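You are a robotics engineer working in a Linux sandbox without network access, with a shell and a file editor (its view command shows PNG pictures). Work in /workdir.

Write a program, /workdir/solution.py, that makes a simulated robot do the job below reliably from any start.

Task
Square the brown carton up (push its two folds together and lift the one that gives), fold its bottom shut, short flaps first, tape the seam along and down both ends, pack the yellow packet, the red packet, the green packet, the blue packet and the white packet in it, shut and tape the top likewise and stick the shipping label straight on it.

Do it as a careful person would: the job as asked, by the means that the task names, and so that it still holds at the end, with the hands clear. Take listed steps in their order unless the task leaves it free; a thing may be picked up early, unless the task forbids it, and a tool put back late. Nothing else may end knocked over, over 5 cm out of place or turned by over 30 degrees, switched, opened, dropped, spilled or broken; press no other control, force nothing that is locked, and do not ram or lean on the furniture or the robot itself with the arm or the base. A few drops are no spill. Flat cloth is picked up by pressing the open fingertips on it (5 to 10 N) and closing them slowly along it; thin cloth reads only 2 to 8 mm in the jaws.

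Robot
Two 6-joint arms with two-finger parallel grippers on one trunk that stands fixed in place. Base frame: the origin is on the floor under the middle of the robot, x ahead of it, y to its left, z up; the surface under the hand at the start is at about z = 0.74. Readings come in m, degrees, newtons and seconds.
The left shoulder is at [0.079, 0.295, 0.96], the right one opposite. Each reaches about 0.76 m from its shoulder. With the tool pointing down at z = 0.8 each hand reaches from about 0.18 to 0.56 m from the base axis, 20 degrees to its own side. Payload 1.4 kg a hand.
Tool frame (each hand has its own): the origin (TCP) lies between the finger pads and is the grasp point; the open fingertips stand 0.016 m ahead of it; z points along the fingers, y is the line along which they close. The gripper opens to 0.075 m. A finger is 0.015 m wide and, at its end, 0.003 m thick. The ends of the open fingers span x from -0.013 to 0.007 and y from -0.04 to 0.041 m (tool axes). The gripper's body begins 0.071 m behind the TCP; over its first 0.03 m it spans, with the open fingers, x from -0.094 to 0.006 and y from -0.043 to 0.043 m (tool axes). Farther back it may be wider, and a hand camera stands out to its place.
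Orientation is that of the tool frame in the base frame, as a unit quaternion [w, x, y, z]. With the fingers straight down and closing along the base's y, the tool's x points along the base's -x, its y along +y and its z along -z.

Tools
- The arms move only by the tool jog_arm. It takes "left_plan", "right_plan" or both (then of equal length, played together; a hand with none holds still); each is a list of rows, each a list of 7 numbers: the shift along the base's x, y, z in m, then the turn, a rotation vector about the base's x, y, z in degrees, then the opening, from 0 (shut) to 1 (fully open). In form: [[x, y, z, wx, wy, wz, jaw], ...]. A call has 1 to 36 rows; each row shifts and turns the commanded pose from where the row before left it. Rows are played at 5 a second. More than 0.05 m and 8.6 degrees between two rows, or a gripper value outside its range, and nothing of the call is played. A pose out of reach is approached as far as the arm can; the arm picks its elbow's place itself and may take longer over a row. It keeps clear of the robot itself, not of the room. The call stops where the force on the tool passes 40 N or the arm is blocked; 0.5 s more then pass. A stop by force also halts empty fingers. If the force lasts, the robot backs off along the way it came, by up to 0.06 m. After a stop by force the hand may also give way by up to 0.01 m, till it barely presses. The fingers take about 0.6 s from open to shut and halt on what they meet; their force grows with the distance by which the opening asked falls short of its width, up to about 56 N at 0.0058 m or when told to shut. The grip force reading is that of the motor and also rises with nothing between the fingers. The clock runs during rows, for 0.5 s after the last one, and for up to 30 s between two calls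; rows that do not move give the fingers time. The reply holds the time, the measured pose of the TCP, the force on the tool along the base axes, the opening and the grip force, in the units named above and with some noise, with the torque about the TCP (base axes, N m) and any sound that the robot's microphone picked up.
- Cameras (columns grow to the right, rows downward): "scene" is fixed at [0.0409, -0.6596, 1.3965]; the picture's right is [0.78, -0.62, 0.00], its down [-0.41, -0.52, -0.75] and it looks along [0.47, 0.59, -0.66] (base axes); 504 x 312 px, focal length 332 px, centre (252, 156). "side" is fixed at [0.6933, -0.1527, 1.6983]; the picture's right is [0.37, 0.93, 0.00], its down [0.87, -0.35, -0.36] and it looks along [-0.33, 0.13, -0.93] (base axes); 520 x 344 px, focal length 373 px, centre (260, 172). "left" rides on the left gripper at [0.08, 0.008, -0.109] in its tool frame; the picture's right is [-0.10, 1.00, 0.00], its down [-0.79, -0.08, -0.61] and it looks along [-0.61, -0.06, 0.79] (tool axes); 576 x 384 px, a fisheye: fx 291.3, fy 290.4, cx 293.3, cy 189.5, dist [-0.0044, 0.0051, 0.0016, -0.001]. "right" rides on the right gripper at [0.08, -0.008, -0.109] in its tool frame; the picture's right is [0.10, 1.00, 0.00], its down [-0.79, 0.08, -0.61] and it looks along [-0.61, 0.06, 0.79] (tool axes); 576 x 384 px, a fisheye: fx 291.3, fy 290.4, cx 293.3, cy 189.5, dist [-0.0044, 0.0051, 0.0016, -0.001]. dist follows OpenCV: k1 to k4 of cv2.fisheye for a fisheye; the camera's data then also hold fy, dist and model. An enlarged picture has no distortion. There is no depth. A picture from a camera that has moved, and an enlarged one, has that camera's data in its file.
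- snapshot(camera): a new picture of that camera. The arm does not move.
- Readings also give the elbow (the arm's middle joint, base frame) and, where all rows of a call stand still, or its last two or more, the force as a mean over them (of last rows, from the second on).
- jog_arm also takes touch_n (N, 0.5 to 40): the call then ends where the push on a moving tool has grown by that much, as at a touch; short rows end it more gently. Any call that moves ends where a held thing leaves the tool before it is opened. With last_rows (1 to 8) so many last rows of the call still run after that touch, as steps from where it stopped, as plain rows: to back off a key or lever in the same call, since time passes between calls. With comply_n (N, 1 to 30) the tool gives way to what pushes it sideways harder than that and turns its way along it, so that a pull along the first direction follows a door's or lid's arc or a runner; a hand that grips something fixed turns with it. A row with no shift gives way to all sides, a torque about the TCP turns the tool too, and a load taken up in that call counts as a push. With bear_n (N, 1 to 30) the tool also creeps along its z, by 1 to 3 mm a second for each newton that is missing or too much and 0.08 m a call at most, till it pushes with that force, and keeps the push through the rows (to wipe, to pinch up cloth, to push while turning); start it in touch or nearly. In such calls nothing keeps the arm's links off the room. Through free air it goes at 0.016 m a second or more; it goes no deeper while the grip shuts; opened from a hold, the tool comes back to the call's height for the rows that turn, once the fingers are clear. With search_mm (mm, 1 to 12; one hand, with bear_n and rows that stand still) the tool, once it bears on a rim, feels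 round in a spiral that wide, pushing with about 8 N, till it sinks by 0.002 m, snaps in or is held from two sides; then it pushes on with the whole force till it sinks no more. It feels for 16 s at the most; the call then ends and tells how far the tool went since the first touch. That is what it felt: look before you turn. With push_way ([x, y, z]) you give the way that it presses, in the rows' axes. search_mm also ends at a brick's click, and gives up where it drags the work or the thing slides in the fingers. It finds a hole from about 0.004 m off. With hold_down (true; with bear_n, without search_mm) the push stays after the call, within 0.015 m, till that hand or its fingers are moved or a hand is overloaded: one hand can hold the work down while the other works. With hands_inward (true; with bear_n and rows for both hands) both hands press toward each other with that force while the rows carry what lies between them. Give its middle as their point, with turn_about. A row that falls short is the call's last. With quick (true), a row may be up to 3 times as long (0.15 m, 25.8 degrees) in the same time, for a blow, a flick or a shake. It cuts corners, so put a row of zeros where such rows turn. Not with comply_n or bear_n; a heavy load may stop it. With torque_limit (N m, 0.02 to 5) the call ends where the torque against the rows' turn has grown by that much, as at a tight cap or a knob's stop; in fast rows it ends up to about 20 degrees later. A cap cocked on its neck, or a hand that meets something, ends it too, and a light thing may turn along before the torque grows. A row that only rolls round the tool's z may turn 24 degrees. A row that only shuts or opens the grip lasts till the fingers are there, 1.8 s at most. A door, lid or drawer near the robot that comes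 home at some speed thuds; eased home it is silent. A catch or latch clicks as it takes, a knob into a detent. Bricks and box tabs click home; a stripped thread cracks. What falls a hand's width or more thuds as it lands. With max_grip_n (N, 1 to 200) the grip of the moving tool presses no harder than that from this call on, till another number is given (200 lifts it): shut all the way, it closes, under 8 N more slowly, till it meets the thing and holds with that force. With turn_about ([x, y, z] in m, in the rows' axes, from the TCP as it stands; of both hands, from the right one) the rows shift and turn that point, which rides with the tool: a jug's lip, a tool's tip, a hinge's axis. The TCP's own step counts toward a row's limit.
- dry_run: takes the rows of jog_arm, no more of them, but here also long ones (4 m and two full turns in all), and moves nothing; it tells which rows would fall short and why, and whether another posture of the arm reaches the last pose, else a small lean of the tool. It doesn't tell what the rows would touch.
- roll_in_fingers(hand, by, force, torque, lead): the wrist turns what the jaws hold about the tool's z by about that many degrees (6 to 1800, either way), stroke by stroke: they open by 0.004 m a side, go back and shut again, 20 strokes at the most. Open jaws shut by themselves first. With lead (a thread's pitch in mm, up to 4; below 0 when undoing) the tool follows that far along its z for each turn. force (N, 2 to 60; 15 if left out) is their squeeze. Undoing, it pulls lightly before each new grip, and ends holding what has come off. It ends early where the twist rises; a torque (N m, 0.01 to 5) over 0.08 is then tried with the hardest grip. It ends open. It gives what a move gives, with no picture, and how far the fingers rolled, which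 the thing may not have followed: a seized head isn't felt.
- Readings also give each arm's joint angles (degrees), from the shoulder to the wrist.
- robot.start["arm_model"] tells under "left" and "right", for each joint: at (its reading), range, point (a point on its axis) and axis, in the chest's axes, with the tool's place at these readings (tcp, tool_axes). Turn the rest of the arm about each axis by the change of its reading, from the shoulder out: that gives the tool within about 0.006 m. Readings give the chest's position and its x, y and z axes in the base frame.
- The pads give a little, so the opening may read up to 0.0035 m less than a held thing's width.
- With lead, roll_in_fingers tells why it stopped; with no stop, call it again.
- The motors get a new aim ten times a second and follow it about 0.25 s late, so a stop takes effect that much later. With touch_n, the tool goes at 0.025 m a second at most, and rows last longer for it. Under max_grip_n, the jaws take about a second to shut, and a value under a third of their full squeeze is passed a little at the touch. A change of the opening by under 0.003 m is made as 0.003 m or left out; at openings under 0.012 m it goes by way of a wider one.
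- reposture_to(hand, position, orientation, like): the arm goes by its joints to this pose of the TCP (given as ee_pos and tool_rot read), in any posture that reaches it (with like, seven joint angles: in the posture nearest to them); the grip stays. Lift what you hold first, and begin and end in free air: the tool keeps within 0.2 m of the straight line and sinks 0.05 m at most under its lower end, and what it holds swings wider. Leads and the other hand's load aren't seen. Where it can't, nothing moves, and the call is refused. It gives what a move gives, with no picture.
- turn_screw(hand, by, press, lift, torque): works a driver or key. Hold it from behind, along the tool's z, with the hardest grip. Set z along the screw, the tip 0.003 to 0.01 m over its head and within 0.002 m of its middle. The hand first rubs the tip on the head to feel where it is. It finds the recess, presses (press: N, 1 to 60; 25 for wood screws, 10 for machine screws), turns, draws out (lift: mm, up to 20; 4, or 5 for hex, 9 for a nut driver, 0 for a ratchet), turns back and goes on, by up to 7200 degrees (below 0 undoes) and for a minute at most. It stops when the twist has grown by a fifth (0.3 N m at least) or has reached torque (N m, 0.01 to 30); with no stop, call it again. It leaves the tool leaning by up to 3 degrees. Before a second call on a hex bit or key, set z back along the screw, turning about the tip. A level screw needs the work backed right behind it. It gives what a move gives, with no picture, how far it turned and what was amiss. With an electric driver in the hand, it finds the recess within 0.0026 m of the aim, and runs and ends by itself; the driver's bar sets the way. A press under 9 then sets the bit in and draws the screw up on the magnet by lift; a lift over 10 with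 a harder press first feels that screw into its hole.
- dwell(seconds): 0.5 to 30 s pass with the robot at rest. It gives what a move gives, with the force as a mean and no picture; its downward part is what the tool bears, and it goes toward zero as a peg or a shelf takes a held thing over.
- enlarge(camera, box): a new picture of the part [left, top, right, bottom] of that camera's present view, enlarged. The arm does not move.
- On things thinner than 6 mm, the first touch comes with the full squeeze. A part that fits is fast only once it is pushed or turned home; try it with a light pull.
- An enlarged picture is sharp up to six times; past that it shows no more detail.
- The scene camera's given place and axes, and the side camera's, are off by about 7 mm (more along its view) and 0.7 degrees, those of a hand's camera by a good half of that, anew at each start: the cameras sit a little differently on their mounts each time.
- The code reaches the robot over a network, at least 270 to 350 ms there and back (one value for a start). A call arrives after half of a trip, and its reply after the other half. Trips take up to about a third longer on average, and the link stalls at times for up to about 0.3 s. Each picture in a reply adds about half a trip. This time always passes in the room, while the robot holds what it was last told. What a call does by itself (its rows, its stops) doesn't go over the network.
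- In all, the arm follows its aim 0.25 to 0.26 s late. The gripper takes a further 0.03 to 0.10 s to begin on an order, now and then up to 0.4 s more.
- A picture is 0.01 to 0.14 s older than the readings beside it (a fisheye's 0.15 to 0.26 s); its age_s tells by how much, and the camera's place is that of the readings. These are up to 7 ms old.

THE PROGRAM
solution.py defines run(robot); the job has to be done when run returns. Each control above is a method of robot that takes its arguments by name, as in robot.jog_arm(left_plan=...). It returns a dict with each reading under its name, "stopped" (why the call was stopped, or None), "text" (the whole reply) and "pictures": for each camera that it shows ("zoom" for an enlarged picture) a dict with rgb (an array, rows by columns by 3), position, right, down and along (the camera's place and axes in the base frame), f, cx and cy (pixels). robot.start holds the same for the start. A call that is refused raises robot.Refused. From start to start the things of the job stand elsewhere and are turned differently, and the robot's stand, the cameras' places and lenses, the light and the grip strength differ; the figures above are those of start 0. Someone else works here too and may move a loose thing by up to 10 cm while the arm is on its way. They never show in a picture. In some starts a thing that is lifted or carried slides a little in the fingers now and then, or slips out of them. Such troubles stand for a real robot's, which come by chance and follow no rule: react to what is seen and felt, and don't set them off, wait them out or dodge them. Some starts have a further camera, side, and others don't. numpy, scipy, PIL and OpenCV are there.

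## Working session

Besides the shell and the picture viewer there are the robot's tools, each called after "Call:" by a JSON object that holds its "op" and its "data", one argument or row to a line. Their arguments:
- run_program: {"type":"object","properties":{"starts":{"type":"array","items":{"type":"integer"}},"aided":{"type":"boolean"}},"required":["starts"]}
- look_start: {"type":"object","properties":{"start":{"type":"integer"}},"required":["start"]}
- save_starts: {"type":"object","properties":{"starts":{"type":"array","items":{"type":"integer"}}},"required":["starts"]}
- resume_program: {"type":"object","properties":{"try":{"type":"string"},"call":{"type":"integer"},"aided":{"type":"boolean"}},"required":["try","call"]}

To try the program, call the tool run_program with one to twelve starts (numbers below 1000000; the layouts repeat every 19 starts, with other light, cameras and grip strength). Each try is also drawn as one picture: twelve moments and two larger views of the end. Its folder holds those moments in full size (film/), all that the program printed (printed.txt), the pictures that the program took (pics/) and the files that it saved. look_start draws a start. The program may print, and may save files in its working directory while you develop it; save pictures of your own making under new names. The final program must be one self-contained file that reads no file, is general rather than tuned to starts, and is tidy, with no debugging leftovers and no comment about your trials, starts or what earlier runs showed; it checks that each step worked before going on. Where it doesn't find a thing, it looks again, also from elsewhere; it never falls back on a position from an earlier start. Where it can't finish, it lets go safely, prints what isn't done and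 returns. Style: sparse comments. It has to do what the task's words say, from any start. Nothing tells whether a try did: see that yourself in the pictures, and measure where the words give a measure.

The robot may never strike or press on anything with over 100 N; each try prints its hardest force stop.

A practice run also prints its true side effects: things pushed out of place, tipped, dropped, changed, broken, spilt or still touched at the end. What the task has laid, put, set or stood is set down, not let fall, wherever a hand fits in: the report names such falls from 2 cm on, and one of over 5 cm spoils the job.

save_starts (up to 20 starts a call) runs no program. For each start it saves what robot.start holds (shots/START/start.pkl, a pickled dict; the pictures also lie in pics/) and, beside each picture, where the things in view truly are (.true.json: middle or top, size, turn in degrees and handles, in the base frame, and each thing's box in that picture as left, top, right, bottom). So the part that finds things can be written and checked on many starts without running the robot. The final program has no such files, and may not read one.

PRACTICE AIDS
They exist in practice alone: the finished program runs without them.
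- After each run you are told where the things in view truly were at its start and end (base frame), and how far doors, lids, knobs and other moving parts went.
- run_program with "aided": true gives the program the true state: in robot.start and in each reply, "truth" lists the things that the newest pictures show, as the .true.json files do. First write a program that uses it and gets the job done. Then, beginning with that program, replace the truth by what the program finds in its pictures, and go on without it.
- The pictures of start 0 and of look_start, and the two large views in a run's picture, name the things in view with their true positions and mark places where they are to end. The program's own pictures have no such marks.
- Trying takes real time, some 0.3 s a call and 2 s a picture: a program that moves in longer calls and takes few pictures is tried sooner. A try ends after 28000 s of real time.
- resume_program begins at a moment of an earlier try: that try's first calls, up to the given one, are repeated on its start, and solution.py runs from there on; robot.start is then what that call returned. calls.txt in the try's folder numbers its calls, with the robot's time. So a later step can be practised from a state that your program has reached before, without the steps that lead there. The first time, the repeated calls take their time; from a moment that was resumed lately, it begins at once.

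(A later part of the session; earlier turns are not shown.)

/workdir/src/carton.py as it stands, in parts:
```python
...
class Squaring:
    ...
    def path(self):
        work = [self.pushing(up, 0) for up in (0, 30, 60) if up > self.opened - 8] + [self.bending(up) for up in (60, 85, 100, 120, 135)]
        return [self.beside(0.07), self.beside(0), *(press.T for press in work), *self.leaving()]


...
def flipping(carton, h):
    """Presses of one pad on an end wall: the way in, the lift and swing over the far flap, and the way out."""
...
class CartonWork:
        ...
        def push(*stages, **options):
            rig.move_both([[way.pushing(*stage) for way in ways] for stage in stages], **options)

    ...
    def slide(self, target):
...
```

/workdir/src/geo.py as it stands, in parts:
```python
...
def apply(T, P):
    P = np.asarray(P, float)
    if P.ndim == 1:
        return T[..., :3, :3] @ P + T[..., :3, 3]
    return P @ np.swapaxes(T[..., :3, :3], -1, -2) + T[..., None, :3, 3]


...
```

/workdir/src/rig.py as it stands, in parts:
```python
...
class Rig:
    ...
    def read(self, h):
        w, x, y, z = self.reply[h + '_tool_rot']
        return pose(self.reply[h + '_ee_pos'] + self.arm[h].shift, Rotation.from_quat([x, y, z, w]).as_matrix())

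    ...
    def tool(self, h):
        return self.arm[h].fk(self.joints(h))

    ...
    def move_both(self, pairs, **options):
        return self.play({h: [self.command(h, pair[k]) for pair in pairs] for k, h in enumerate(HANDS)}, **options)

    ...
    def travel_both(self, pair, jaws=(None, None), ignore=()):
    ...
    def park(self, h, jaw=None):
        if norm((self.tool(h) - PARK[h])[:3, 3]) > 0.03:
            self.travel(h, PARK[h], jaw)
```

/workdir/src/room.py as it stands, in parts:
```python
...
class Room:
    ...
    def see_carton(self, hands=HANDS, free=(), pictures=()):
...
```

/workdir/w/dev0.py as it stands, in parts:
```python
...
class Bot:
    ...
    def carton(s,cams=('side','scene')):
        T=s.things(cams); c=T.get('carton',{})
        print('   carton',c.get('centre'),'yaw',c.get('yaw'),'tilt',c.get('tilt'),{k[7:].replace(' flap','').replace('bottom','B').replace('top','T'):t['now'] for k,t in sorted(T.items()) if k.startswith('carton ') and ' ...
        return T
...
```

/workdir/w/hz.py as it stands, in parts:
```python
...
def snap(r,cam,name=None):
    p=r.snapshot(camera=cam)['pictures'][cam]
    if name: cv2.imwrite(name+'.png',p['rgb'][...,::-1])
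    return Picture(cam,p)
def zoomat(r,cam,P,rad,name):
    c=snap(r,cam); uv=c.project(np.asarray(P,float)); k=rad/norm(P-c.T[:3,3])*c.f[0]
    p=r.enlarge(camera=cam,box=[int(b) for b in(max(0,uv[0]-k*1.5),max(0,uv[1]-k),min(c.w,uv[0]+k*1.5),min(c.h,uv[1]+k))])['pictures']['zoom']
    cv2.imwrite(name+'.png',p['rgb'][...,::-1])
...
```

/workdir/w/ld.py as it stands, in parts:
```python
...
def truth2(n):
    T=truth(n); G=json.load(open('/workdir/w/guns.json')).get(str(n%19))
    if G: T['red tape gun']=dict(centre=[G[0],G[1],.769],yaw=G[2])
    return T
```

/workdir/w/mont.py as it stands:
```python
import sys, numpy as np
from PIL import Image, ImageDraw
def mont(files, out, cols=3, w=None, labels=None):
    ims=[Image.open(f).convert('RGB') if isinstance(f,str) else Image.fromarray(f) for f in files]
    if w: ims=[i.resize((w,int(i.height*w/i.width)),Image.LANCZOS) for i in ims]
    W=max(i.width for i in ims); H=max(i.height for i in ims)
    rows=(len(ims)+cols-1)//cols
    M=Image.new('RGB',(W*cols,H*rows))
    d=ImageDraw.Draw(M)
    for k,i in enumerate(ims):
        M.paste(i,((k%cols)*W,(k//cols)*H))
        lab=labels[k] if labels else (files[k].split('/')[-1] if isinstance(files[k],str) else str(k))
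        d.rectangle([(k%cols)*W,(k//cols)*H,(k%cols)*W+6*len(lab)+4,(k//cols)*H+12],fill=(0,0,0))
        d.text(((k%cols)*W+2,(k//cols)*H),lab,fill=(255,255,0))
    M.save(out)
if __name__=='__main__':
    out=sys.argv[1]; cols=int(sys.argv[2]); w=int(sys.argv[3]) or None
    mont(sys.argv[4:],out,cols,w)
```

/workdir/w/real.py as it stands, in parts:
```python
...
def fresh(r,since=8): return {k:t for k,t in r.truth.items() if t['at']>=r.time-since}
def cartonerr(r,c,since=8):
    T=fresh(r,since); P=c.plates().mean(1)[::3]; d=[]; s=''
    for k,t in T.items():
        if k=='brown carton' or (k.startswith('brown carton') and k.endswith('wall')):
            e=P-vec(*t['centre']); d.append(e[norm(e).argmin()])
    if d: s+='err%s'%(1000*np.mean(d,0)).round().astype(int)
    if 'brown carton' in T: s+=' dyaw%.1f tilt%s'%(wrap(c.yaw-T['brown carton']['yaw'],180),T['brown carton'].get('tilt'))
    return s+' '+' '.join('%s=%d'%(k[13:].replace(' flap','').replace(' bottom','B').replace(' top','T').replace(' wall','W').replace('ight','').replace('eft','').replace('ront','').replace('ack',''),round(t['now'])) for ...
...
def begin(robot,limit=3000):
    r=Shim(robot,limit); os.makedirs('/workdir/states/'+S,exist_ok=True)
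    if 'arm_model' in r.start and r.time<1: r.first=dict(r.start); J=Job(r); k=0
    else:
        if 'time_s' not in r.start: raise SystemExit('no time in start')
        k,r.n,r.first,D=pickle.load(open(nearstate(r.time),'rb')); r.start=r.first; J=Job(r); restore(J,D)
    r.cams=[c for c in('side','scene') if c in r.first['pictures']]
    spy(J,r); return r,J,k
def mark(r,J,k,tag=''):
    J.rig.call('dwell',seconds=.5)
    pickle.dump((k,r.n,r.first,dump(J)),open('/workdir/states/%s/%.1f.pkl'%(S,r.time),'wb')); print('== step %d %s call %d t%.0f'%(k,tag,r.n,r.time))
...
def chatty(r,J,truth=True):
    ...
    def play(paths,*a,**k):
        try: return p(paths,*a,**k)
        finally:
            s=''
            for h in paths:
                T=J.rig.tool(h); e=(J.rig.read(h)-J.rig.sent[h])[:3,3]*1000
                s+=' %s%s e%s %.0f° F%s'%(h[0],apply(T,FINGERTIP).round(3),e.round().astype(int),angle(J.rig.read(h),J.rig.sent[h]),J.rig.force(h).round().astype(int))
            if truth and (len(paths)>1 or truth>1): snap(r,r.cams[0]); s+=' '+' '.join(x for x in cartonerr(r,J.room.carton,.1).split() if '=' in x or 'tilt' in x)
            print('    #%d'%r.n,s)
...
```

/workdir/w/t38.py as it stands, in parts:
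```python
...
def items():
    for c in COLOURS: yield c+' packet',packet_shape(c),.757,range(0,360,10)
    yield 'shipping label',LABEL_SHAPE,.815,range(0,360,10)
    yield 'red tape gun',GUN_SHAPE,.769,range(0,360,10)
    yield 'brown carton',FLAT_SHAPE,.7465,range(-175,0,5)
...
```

View /tmp/m.png

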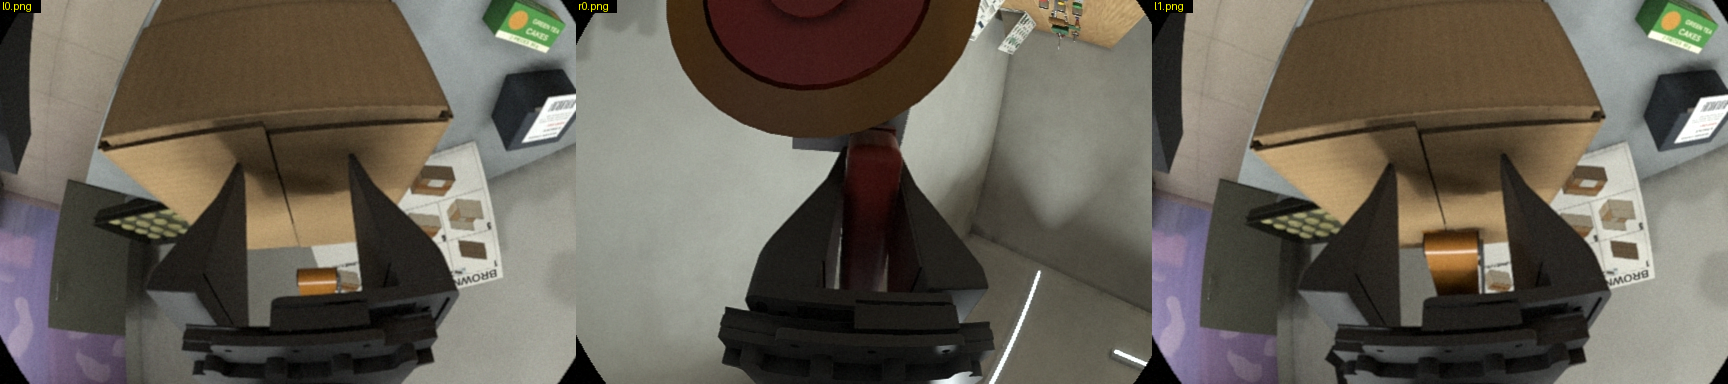

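```bash
cd /workdir
./lg 081 "step 7" 45 200; ls runs/084_start5 runs/081_start5 | head -80 | tr '\n' ' '; cat src/sight.py
```

```text
== step 7 turning it over call 211 t566
    #212  l[ 0.301 -0.084  0.924] e[-8  6 -5] 3° F[ 4 -5  0]
    #213  r[ 0.561 -0.281  0.933] e[-2  3  2] 2° F[-10   0  -4]
    #215  l[ 0.322 -0.098  0.88 ] e[-3  5  0] 1° F[-4  5  1] r[ 0.544 -0.273  0.88 ] e[-3 -1 -1] 2° F[10  0  1] tilt90 bB=90 bW=92 fB=90 lB=90 lW=88 rB=90 rW=88
    #217  l[ 0.332 -0.106  0.878] e[-4  5 -2] 1° F[-7  8  1] r[ 0.542 -0.269  0.881] e[ 6 -5  0] 2° F[ 6 -2 -1] tilt90 bB=90 bW=92 fB=90 lB=90 lW=88 rB=90 rW=88
    #219  l[ 0.388 -0.051  0.874] e[ 0  8 -5] 2° F[-8  6 -1] r[ 0.458 -0.308  0.883] e[ 5 -5  2] 2° F[ 7 -2  2] tilt90 bB=90 bW=92 fB=90 lB=90 lW=88 rB=90 rW=88
    #221  l[ 0.382 -0.027  0.918] e[ 3  0 -2] 1° F[ 0 -1 -4] r[ 0.467 -0.336  0.92 ] e[ 6 -1 -1] 1° F[ 1  1 -4] tilt90 bB=90 bW=92 fB=90 lB=90 lW=88 rB=90 rW=88
    #222  l[ 0.374 -0.066  0.995] e[0 2 1] 1° F[-7  4 -3]
    #224  r[ 0.437 -0.287  1.017] e[ 1  0 -2] 2° F[ 4 -2  0]
  #225 fit True q0.88 (0.421 -0.172 -74 sh0 S e90 n90 f90) err[ 2 -2 -1] dyaw-0.8 tilt90 bB=90 bW=92 fB=90 lB=90 lW=88 rB=90 rW=88 cpu0.1
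    #226  r[ 0.35  -0.321  0.949] e[-4  1  3] 2° F[0 2 3]
    #227  l[ 0.282 -0.083  0.948] e[-2 -1  2] 1° F[0 0 3]
    #229  l[ 0.311 -0.101  0.896] e[-1  5  0] 0° F[-2  6  1] r[ 0.365 -0.286  0.898] e[0 1 2] 1° F[ 4 -4  1] tilt90 fB=90 lB=90 lW=88 rB=90 rW=88
    #231  l[ 0.311 -0.111  0.9  ] e[ 0 16 -8] 4° F[-4 13 -1] r[ 0.366 -0.278  0.899] e[ 10 -12  -3] 5° F[ 5 -9 -1] tilt90 fB=90 lB=90 lW=88 rB=90 rW=88
    #233  l[ 0.453 -0.084  0.931] e[-3  3 -1] 1° F[-7  5  0] r[ 0.499 -0.218  0.93 ] e[-1  0  3] 1° F[-10   1  -3] tilt180 bB=90 bW=92 fB=90 lB=90 lW=88 rB=90 rW=88
    #235  l[ 0.45  -0.034  0.978] e[ 3  0 -1] 1° F[ 1 -1 -4] r[ 0.523 -0.275  0.982] e[5 0 3] 1° F[-10   3  -4] tilt180 bB=90 fB=90 lB=90 lW=88 rB=90 rW=88
    #236  l[ 0.37  -0.047  1.021] e[-1  2 -4] 1° F[ 6 -4  2]
    #238  r[ 0.401 -0.265  0.992] e[-2  0  1] 1° F[ 6 -1  2]
  #239 fit False q0.23 (0.498 -0.150 -74 sh0 LF e0 n0 f0) err[167  18  -1] dyaw4.2 tilt180 bB=90 bW=92 fB=90 lB=90 lW=88 rB=90 rW=88 cpu0.1
    #240  l[ 0.398 -0.002  1.046] e[3 2 2] 1° F[-8  2 -3]
    #242  r[ 0.371 -0.305  1.043] e[ 3 -2  0] 1° F[ 6 -1  4]
  #243 fit True q0.75 (0.292 -0.177 -79 sh0 S e90 n90 f90) err[ 4  0 47] dyaw-0.8 tilt180 bB=90 bW=92 fB=90 lB=90 lW=88 rB=90 rW=88 cpu0.4
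    #244  l[ 0.256 -0.019  0.929] e[-4  2  0] 2° F[ 5 -4  1]
    #245  r[ 0.322 -0.334  0.931] e[-1  0  2] 2° F[3 0 2]
    #247  l[ 0.26  -0.036  0.88 ] e[-5  5  0] 1° F[-3  4  1] r[ 0.317 -0.314  0.88 ] e[-1  1  1] 1° F[ 4 -4  0] tilt180 bB=90 bW=92 fB=90 lB=90 lW=88 rW=88
    #249  l[ 0.263 -0.052  0.88 ] e[-4  3  1] 1° F[-3  5  0] r[ 0.317 -0.302  0.88 ] e[0 0 1] 1° F[ 4 -2  0] tilt180 bB=90 bW=92 fB=90 lB=90 lW=88 rW=88
    #251  l[ 0.388 -0.058  0.882] e[0 2 2] 0° F[-6  4  0] r[ 0.456 -0.305  0.88 ] e[ 3 -2  2] 1° F[-8  0 -1] tilt180 bB=90 fB=90 lB=90 lW=88 rW=88
    #253  l[ 0.381 -0.027  0.917] e[ 2  0 -2] 1° F[-1 -1 -4] r[ 0.466 -0.337  0.92 ] e[ 4 -1  1] 1° F[-8  2 -2] tilt180 bB=90 fB=90 lB=90 lW=88 rW=88
    #254  l[ 0.393 -0.074  1.017] e[-2  3 -2] 1° F[-7  2 -2]
    #256  r[ 0.433 -0.304  1.062] e[ 0 -2 -1] 1° F[ 6 -3  4]
  #257 fit True q0.82 (0.406 -0.186 -76 sh0 S e90 n90 f90) err[ 2 -2 47] dyaw0.6 tilt180 bB=90 bW=92 fB=90 lB=90 lW=88 rW=88 cpu0.1
    #258  r[ 0.331 -0.333  0.946] e[-2  0  0] 2° F[ 3 -3  1]
    #259  l[ 0.271 -0.091  0.95 ] e[-3 -2  4] 1° F[0 1 3]
    #261  l[ 0.3   -0.11   0.896] e[-1  5  0] 1° F[-2  7  0] r[ 0.344 -0.298  0.898] e[-1  0  2] 1° F[ 4 -5  0] tilt180 bW=92 fB=90 lB=90 lW=88 rW=88
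    #263  l[ 0.298 -0.126  0.903] e[-1 11 -5] 3° F[-3  7  0] r[ 0.341 -0.285  0.9  ] e[ 4 -8 -2] 3° F[ 4 -7  0] tilt180 bW=92 fB=90 lB=90 lT=6 lW=88 rT=6 rW=88
    #265  l[ 0.442 -0.099  0.932] e[-3  4  1] 1° F[-7  6 -1] r[ 0.481 -0.236  0.93 ] e[-2  0  4] 1° F[-9  2 -1] tilt90 fB=90 lB=90 lW=88 rB=90 rW=88
    #267  l[ 0.442 -0.049  0.979] e[2 0 0] 1° F[ 0 -1 -4] r[ 0.502 -0.292  0.982] e[4 1 3] 1° F[-9  4 -4] tilt90 fB=90 lB=90 lW=88 rW=88
    #268  l[ 0.339 -0.139  1.023] e[-1  1  3] 1° F[-3  5 -4]
    #270  r[ 0.404 -0.389  1.007] e[-1  0 -1] 1° F[ 3 -6  0]
  #271 fit True q0.74 (0.293 -0.209 -76 sh0 S e90 n90 f90) err[ 0 -3 83] dyaw-0.5 tilt90 bW=92 fB=90 lB=90 lW=88 rB=90 rW=88 cpu0.2
    #272  l[ 0.251 -0.045  0.927] e[-5  9 -2] 3° F[-1  0  2]
    #273  r[ 0.327 -0.363  0.935] e[-4  2  6] 1° F[-1  0  2]
    #275  l[ 0.257 -0.069  0.879] e[-4  5  0] 1° F[-2  4  0] r[ 0.325 -0.347  0.881] e[-1 -1  3] 1° F[ 5 -3  0] tilt90 lB=90 lW=88 rB=90 rW=88
    #277  l[ 0.262 -0.085  0.881] e[-2  3  1] 0° F[-3  6  0] r[ 0.323 -0.334  0.88 ] e[ 0 -2  2] 1° F[ 5 -4  1] tilt90 lB=90 lW=88 rB=90 rW=88
    #279  l[ 0.39  -0.058  0.882] e[1 3 2] 1° F[-7  4 -1] r[ 0.456 -0.306  0.88 ] e[ 3 -3  2] 1° F[-8  3 -1] tilt90 lB=90 lW=88 rB=90 rW=88
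runs/081_start5: calls.txt film film.png fit150.jpg fit150.pkl fit166.jpg fit166.pkl fit178.jpg fit178.pkl fit208.jpg fit208.pkl fit225.jpg fit225.pkl fit239.jpg fit239.pkl fit243.jpg fit243.pkl fit257.jpg fit257.pkl fit271.jpg fit271.pkl fit285.jpg fit285.pkl fit299.jpg fit299.pkl fit312.jpg fit312.pkl fit322.jpg fit322.pkl fit332.jpg fit332.pkl fit342.jpg fit342.pkl fit350.jpg fit350.pkl fit358.jpg fit358.pkl fit366.jpg fit366.pkl log.txt m.jpg pics printed.txt see183.pkl solution.py step_5.jpg step_6.jpg step_7.jpg step_8.jpg step_trouble342.jpg step_trouble350.jpg step_trouble358.jpg  runs/084_start5: calls.txt film film.png fit235.jpg fit235.pkl leftend.jpg log.txt m.jpg pics printed.txt rightend.jpg solution.py from shapes import *

# ---------------------------------------------------------------- finding things

TINTS = {'card': (57, 15, 0.28, 1.5), 'red': (3, 24, 0.5, 3), 'yellow': (80, 10, 0.55, 3), 'green': (135, 35, 0.32, 3),
         'blue': (-138, 35, 0.3, 3), 'disc': (61, 9, 0.42, 0.88), 'tape': (64, 12, 0.68, 3),
         'orange': (48, 28, 0.17, 3), 'handle': (2, 20, 0.28, 3)}


def ramp(value, middle, width):
    return np.clip((value - middle) / width + 0.5, 0, 1)


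class Colours:
    """How well each pixel of a picture goes with each kind of surface, from 0 to 1."""

    def __init__(self, picture):
        rgb = (picture.rgb + np.float32(4)) / np.float32(picture.grey)
        a, b = np.log(rgb[..., 0] / rgb[..., 1]), np.log(rgb[..., 1] / rgb[..., 2])
        self.hue, self.strength, self.light = np.degrees(np.arctan2(b, a)), np.hypot(a, b), rgb.mean(-1)
        plain = np.float32((self.strength < 0.09) & (self.light > 0.45) & (self.light < 1.25) & ~picture.hidden)
        wide = [cv2.blur(cv2.blur(m, (41, 41)), (41, 41)) for m in (plain * self.light, plain)]
        self.above_table = self.light * (wide[1] + 0.02) / (wide[0] + 0.02)

    def share(self, kind):
        if kind in TINTS:
            hue, span, least, most = TINTS[kind]
            return (ramp(-np.abs(wrap(self.hue - hue)), -span, 6) * ramp(self.strength, least, 0.12)
                    * ramp(-self.strength, -most, 0.1) * ramp(self.light, 0.16, 0.06))
        if kind == 'table':
            return ramp(-self.strength, -0.13, 0.06) * ramp(self.light, 0.45, 0.1) * ramp(-self.light, -1.35, 0.15)
        if kind == 'white':
            return ramp(self.above_table, 1.2, 0.12) * ramp(-self.strength, -0.4, 0.15)
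        if kind == 'paper':
            return cv2.morphologyEx(self.share('white'), cv2.MORPH_CLOSE, np.ones((5, 5)))
        if kind == 'feeder':
            dark = ramp(-self.light, -0.8, 0.2) * ramp(-self.strength, -0.3, 0.1)
            return cv2.morphologyEx(np.maximum(dark, self.share('white')), cv2.MORPH_CLOSE, np.ones((5, 5)))
        if kind == 'roll':
            return np.minimum((self.share('tape') + self.share('orange')) / 2 + self.share('handle'), 1)
        colour, face = kind.split()
        parts = [colour, 'disc', 'red' if colour in ('yellow', 'white') else 'white']
        own = np.minimum(sum(map(self.share, parts)), 1)
        return cv2.morphologyEx(own, cv2.MORPH_CLOSE, np.ones((3, 3) if face == 'top' else (7, 7)))


def evidence(picture, kind):
    if picture.colours is None:
        picture.colours = Colours(picture)
    return np.float32(2 * picture.colours.share(kind) - 1) * ~picture.hidden


def paint(mask, picture, polygons, corner=0):
    uv = np.clip(picture.project(np.vstack(polygons)) - corner, -3000, 3000)
    for part in np.split(np.rint(uv * 16).astype(np.int32), np.cumsum([len(p) for p in polygons[:-1]], dtype=int)):
        cv2.fillPoly(mask, [part], 1, shift=4)
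    return mask


class Window:
    """The part of a picture round a shape; polygons that are given as unknown speak neither for nor against it."""

    def __init__(self, picture, shape, reach, unknown):
        points = np.vstack([p for _, polygons in shape for p in polygons])
        uv, border = picture.project(points), 12 + 300 * reach / norm(points - picture.T[:3, 3]).min()
        self.picture = picture
        self.lo = np.clip(uv.min(0) - border, 0, (picture.w - 1, picture.h - 1)).astype(int)
        hi = np.clip(uv.max(0) + border, self.lo + 1, (picture.w, picture.h)).astype(int)
        part = np.s_[self.lo[1]:hi[1], self.lo[0]:hi[0]]
        self.known = np.float32(~picture.hidden[part])
        if unknown:
            self.known *= 1 - paint(np.zeros_like(self.known), picture, unknown, self.lo)
        self.maps = [evidence(picture, kind)[part] * self.known for kind, _ in shape]

    def masks(self, shape):
        return [paint(np.zeros_like(self.known), self.picture, polygons, self.lo) for _, polygons in shape]

    def score(self, shape):
        return sum(np.vdot(mask, m) for mask, m in zip(self.masks(shape), self.maps))

    def tally(self, shape):
        """For each layer: evidence and pixels along the inside of its outline, and along the outside."""
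        out = []
        for mask, m in zip(self.masks(shape), self.maps):
            outside = cv2.dilate(mask, np.ones((13, 13))) - cv2.dilate(mask, np.ones((3, 3)))
            inside = cv2.erode(mask, np.ones((3, 3))) - cv2.erode(mask, np.ones((13, 13)))
            out.append([np.vdot(zone, values) for zone in (inside, outside) for values in (m, self.known)])
        return np.array(out)


def fit(pictures, shape_at, start, steps, unknown=()):
    """The numbers near start for which shape_at(numbers) fits the pictures best, and how well (-1 to 1)."""
    start, steps = np.array(start, float), np.array(steps, float)
    windows = [Window(p, shape_at(start), 3 * steps[0], unknown) for p in pictures]
    x = np.zeros(len(start))

    def cost(x):
        shape = shape_at(start + x * steps)
        return 3 * x @ x - sum(w.score(shape) for w in windows)

    for size in (1, -0.3):
        simplex = x + size * np.vstack([0 * x, np.eye(len(x))])
        x = minimize(cost, x, method='Nelder-Mead',
                     options=dict(initial_simplex=simplex, xatol=0.03, fatol=1e9, maxfev=50 * len(x))).x
    tally = sum(w.tally(shape_at(start + x * steps)) for w in windows)
    inside, outside = tally[:, 0] / (tally[:, 1] + 30), tally[:, 2] / (tally[:, 3] + 30)
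    return start + x * steps, float(np.mean(inside - outside) / 2)


SEARCH_CORNER, SEARCH_SHAPE, SEARCH_RES = vec(0.06, -0.82, 0), (220, 332), 0.004


def fused(pictures, kind, z):
    """The evidence of all pictures, laid on the level at height z."""
    total, count = np.zeros(SEARCH_SHAPE, np.float32), np.full(SEARCH_SHAPE, 0.3, np.float32)
    for p in pictures:
        flat, seen = p.from_above(evidence(p, kind), SEARCH_CORNER + Z * z, SEARCH_SHAPE, SEARCH_RES)
        cells = SEARCH_CORNER[:2] + np.moveaxis(np.indices(SEARCH_SHAPE), 0, -1) * SEARCH_RES
        weight = seen * np.clip(2 - 0.8 * norm(cells - p.T[:2, 3]) / max(p.T[2, 3] - z, 0.01), 0, 1)
        total += flat * weight
        count += weight
    return total / count


def search(pictures, shape, z, yaws, count, allowed):
    """The likeliest (x, y, yaw) of a shape whose origin is at height z, anywhere on the table."""
    half = int(max(norm(np.vstack(polygons)[:, :2]).max() for _, polygons in shape) / SEARCH_RES) + 5
    maps, scores = [fused(pictures, kind, z + polygons[0][:, 2].mean()) for kind, polygons in shape], []
    for yaw in yaws:
        scores.append(0)
        for (_, polygons), m in zip(moved(shape, placed(0, 0, 0, yaw)), maps):
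            mask = np.zeros((2 * half + 1,) * 2, np.float32)
            for p in polygons:
                cv2.fillPoly(mask, [np.rint((p[:, 1::-1] / SEARCH_RES + half) * 16).astype(np.int32)], 1, shift=4)
            ring = cv2.dilate(mask, np.ones((7, 7))) - mask
            scores[-1] += cv2.filter2D(m, -1, mask / mask.sum() - 0.5 * ring / ring.sum(), borderType=cv2.BORDER_CONSTANT)
    cells = SEARCH_CORNER[:2, None, None] + np.indices(SEARCH_SHAPE) * SEARCH_RES
    scores, found = np.where(allowed(*cells), scores, -9), []
    for _ in range(count):
        k, r, c = np.unravel_index(scores.argmax(), scores.shape)
        found.append(vec(*SEARCH_CORNER[:2] + vec(r, c) * SEARCH_RES, yaws[k]))
        scores[:, max(r - 10, 0):r + 10, max(c - 10, 0):c + 10] = -9
    return found


def best_views(pictures, shape, count):
    points = np.vstack([polygons[0] for _, polygons in shape])
    worth = [np.mean(p.shows(points) * (p.T[2, 3] - points[:, 2]) / norm(points - p.T[:3, 3]) ** 2) for p in pictures]
    return [pictures[k] for k in np.argsort(worth)[::-1][:count] if worth[k] > 0.2 * max(worth)]
```

```bash
cd /workdir; cat > solution.py <<'E'
import sys; sys.path.insert(0,'/workdir/w')
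import real
from real import *
def truec(r):
    for c in r.cams: snap(r,c)
    T=fresh(r,1.5); return {k[13:]:t for k,t in T.items() if k.startswith('brown carton')}
def run(robot):
    r,J,k=real.begin(robot); rig=J.rig; room=J.room; cw=J.carton
    rig.park('left'); room.see_carton()
    cw.slide(replace(room.carton,x=.42,y=-.17,yaw=-75)); carton=room.see_carton(); real.mark(r,J,7,'slid')
    way_in, swing, way_out = (list(zip(*part)) for part in zip(*(flipping(carton, h) for h in HANDS)))
    F=inv(carton.at(0))
    def st(tag):
        T=truec(r); s=''
        for h in HANDS:
            tl=rig.tool(h); sg=SIDE[h]; P=apply(F@tl,np.array([(0,.0375,.016),(0,-.0375,.016)])); P=P[np.abs(P[:,0]).argmax()]
            s+=' %s%s e%s'%(h[0],(P*1000).round().astype(int),(1000*(rig.read(h)-rig.sent[h])[:3,3]@carton.at(0)[:3,:3]).round().astype(int))
        for n in('','right wall','left wall'):
            if n in T: s+=' %s%s'%(n[:1] or 'F',(1000*apply(F,vec(*T[n]['centre']))).round().astype(int))
        print(tag,s,'tilt',T.get('',{}).get('tilt'))
    rig.travel_both([press.T for press in way_in[0]], (STROKE, STROKE))
    rig.move_both(way_in[1:], step=0.012); st('in')
    rig.move_both(swing[:1], step=0.006, turn=3, hold=1); st('grip')
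    for k in range(1,len(swing),2):
        rig.move_both(swing[k:k+2], step=0.012, turn=4); st('s%d'%k)
        if k in(1,5,9,13): zoomat(r,'side',vec(.38,-.17,.88),.16,'z%d'%k)
E
```

```text
(no output)
```

Call:
{"op": "resume_program", "data": {
  "try": "084_start5",
  "call": 240,
  "aided": true
}}

```text
start 5: the program ran to its end; ended at 682 s after 62 calls; force stops 0; side effects: ct carton right is still touched; ct carton left is still touched; picture: runs/088_start5/film.png
truly, at the start (base frame, m): brown carton middle [0.415, -0.193, 0.742], turned -93.0 degrees; yellow packet middle [0.315, 0.009, 0.757], turned 111.0 degrees; brown carton inside top [0.371, -0.191, 0.828], turned -93.0 degrees; red packet middle [0.354, 0.14, 0.757], turned 165.0 degrees; green packet middle [0.471, 0.009, 0.757], turned 63.0 degrees; blue packet middle [0.453, 0.129, 0.757], turned -85.0 degrees; white packet middle [0.639, -0.169, 0.757], turned -111.0 degrees; shipping label middle [0.706, 0.071, 0.815], turned -119.0 degrees; brown carton left bottom flap middle [0.327, -0.153, 0.749], turned to 0.0 degrees (shut 90.0, open 0.0); brown carton front bottom flap middle [0.321, -0.188, 0.742], turned to 0.0 degrees (shut 90.0, open 0.0); brown carton left wall middle [0.417, -0.158, 0.749], turned to 2.0 degrees (shut 90.0, open 0.0); brown carton back bottom flap middle [0.312, -0.357, 0.752], turned to 0.0 degrees (shut 90.0, open 0.0); brown carton left top flap middle [0.507, -0.163, 0.749], turned to 0.0 degrees (shut 90.0, open 0.0); brown carton back wall middle [0.405, -0.363, 0.752], turned to 178.0 degrees (shut 90.0, open 0.0); brown carton front top flap middle [0.509, -0.199, 0.742], turned to 0.0 degrees (shut 90.0, open 0.0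); brown carton back top flap middle [0.499, -0.368, 0.752], turned to 0.0 degrees (shut 90.0, open 0.0)
truly, at the end (base frame, m): brown carton middle [0.473, -0.137, 0.918], turned -71.0 degrees; yellow packet middle [0.329, 0.051, 0.757], turned 179.0 degrees; brown carton inside top [0.514, -0.12, 0.831], turned -71.0 degrees; red packet middle [0.354, 0.14, 0.757], turned 165.0 degrees; green packet middle [0.554, 0.077, 0.757], turned 41.0 degrees; blue packet middle [0.453, 0.129, 0.757], turned -85.0 degrees; white packet middle [0.347, 0.224, 0.757], turned 0.0 degrees; shipping label middle [0.706, 0.071, 0.815], turned -119.0 degrees; brown carton left wall middle [0.433, -0.023, 0.834], turned to 88.0 degrees (shut 90.0, open 0.0); brown carton left bottom flap middle [0.492, -0.048, 0.835], turned to 89.8 degrees (shut 90.0, open 0.0); brown carton right wall middle [0.513, -0.253, 0.828], turned to 87.9 degrees (shut 90.0, open 0.0); brown carton right bottom flap middle [0.543, -0.197, 0.828], turned to 89.8 degrees (shut 90.0, open 0.0); brown carton front bottom flap middle [0.52, -0.119, 0.875], turned to 90.1 degrees (shut 90.0, open 0.0); brown carton left top flap middle [0.348, -0.052, 0.834], turned to -0.0 degrees (shut 90.0, open 0.0); brown carton front top flap middle [0.384, -0.168, 0.918], turned to 0.7 degrees (shut 90.0, open 0.0); brown carton right top flap middle [0.428, -0.282, 0.829], turned to -0.0 degrees (shut 90.0, open 0.0)
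truly, parts that move: brown carton left bottom flap turns from 90 (shut) to 0 (open) degrees: 0 at the start, 0 to 90 on the way, 89.8 at the end; brown carton front bottom flap turns from 90 (shut) to 0 (open) degrees: 0 at the start, 0 to 90.3 on the way, 90.1 at the end; brown carton left wall turns from 90 (shut) to 0 (open) degrees: 2 at the start, 2 to 88 on the way, 88 at the end; brown carton back bottom flap turns from 90 (shut) to 0 (open) degrees: 0 at the start, 0 to 90.2 on the way, 90.2 at the end; brown carton left top flap turns from 90 (shut) to 0 (open) degrees: 0 at the start, 0 to 0 on the way, -0 at the end; brown carton back wall turns from 90 (shut) to 0 (open) degrees: 178 at the start, 92 to 178 on the way, 92 at the end; brown carton front top flap turns from 90 (shut) to 0 (open) degrees: 0 at the start, 0 to 0.7 on the way, 0.7 at the end; brown carton back top flap turns from 90 (shut) to 0 (open) degrees: 0 at the start, -0.1 to 0.4 on the way, 0.4 at the end
```

```bash
cd $(/workdir/last); pwd; cut -c1-220 log.txt; python3 /workdir/w/mont.py /tmp/m.png 4 480 z1.png z5.png z9.png z13.png
```

```text
/workdir/runs/088_start5
state /workdir/states/5/598.9.pkl 598.9
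  #245 fit True q0.84 (0.438 -0.188 -37 sh0 S e90 n90 f90) err[ 2 -1 -1] dyaw0.0 tilt90 bB=90 bW=92 fB=90 lB=90 lW=88 rB=90 rW=88 cpu0.1
  #255 fit True q0.88 (0.419 -0.163 -73 sh0 S e90 n90 f90) err[ 0 -2 -1] dyaw-0.2 tilt90 bB=90 bW=92 fB=90 lB=90 lW=88 rB=90 rW=88 cpu0.1
== step 7 slid call 256 t638
in  l[-131  -74  883] e[-3 -1 -1] r[126 -71 885] e[-1  1  3] F[ -5 -87 876] r[119   1 876] l[-124    0  876] tilt 90
grip  l[-122  -77  886] e[-15   3  -9] r[119 -68 887] e[15  6 -3] F[ -3 -84 877] r[120   5 878] l[-124   -1  876] tilt 90
s1  l[-121  -74  902] e[-15   5 -11] r[119 -63 907] e[15 10 -1] F[ -4 -83 895] r[119   6 890] l[-125    0  884] tilt 95
s3  l[-121  -73  918] e[-15   5 -12] r[119 -62 924] e[15 10 -1] F[ -4 -84 914] r[118   4 898] l[-125   -3  892] tilt 102
s5  l[-121  -73  935] e[-14   4 -12] r[119 -62 940] e[15 10 -2] F[ -4 -85 932] r[118   0 903] l[-125   -8  899] tilt 111
s7  l[-121  -73  954] e[-14   4 -10] r[119 -63 956] e[15 10 -3] F[ -3 -86 955] r[119 -11 902] l[-124  -21  901] tilt 128
s9  l[-122  -74  970] e[-15   3 -11] r[118 -62 973] e[14 10 -3] F[ -5 -82 981] r[117 -66 891] l[-127  -74  899] tilt 172
s11  l[-127  -43  955] e[-20  -1 -12] r[114 -33 960] e[11  4 -2] F[ -9 -50 967] r[114 -28 880] l[-130  -36  885] tilt 167
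s13  l[-127  -11  946] e[-20  -2 -13] r[113   1 951] e[11  4 -2] F[ -8 -18 959] r[114   7 871] l[-130   -2  877] tilt 167
s15  l[-127   20  931] e[-21  -2 -14] r[112  33 937] e[12  4 -2] F[ -9  15 945] r[114  40 858] l[-130   30  863] tilt 166
s17  l[-128   48  911] e[-22  -3 -15] r[111  62 918] e[12  4 -2] F[ -9  45 928] r[113  56 838] l[-130   47  844] tilt 175
s19  l[-128   62  901] e[-22  -3 -14] r[112  76 908] e[13  4 -1] F[ -9  60 918] r[114  64 828] l[-130   54  834] tilt 179
```

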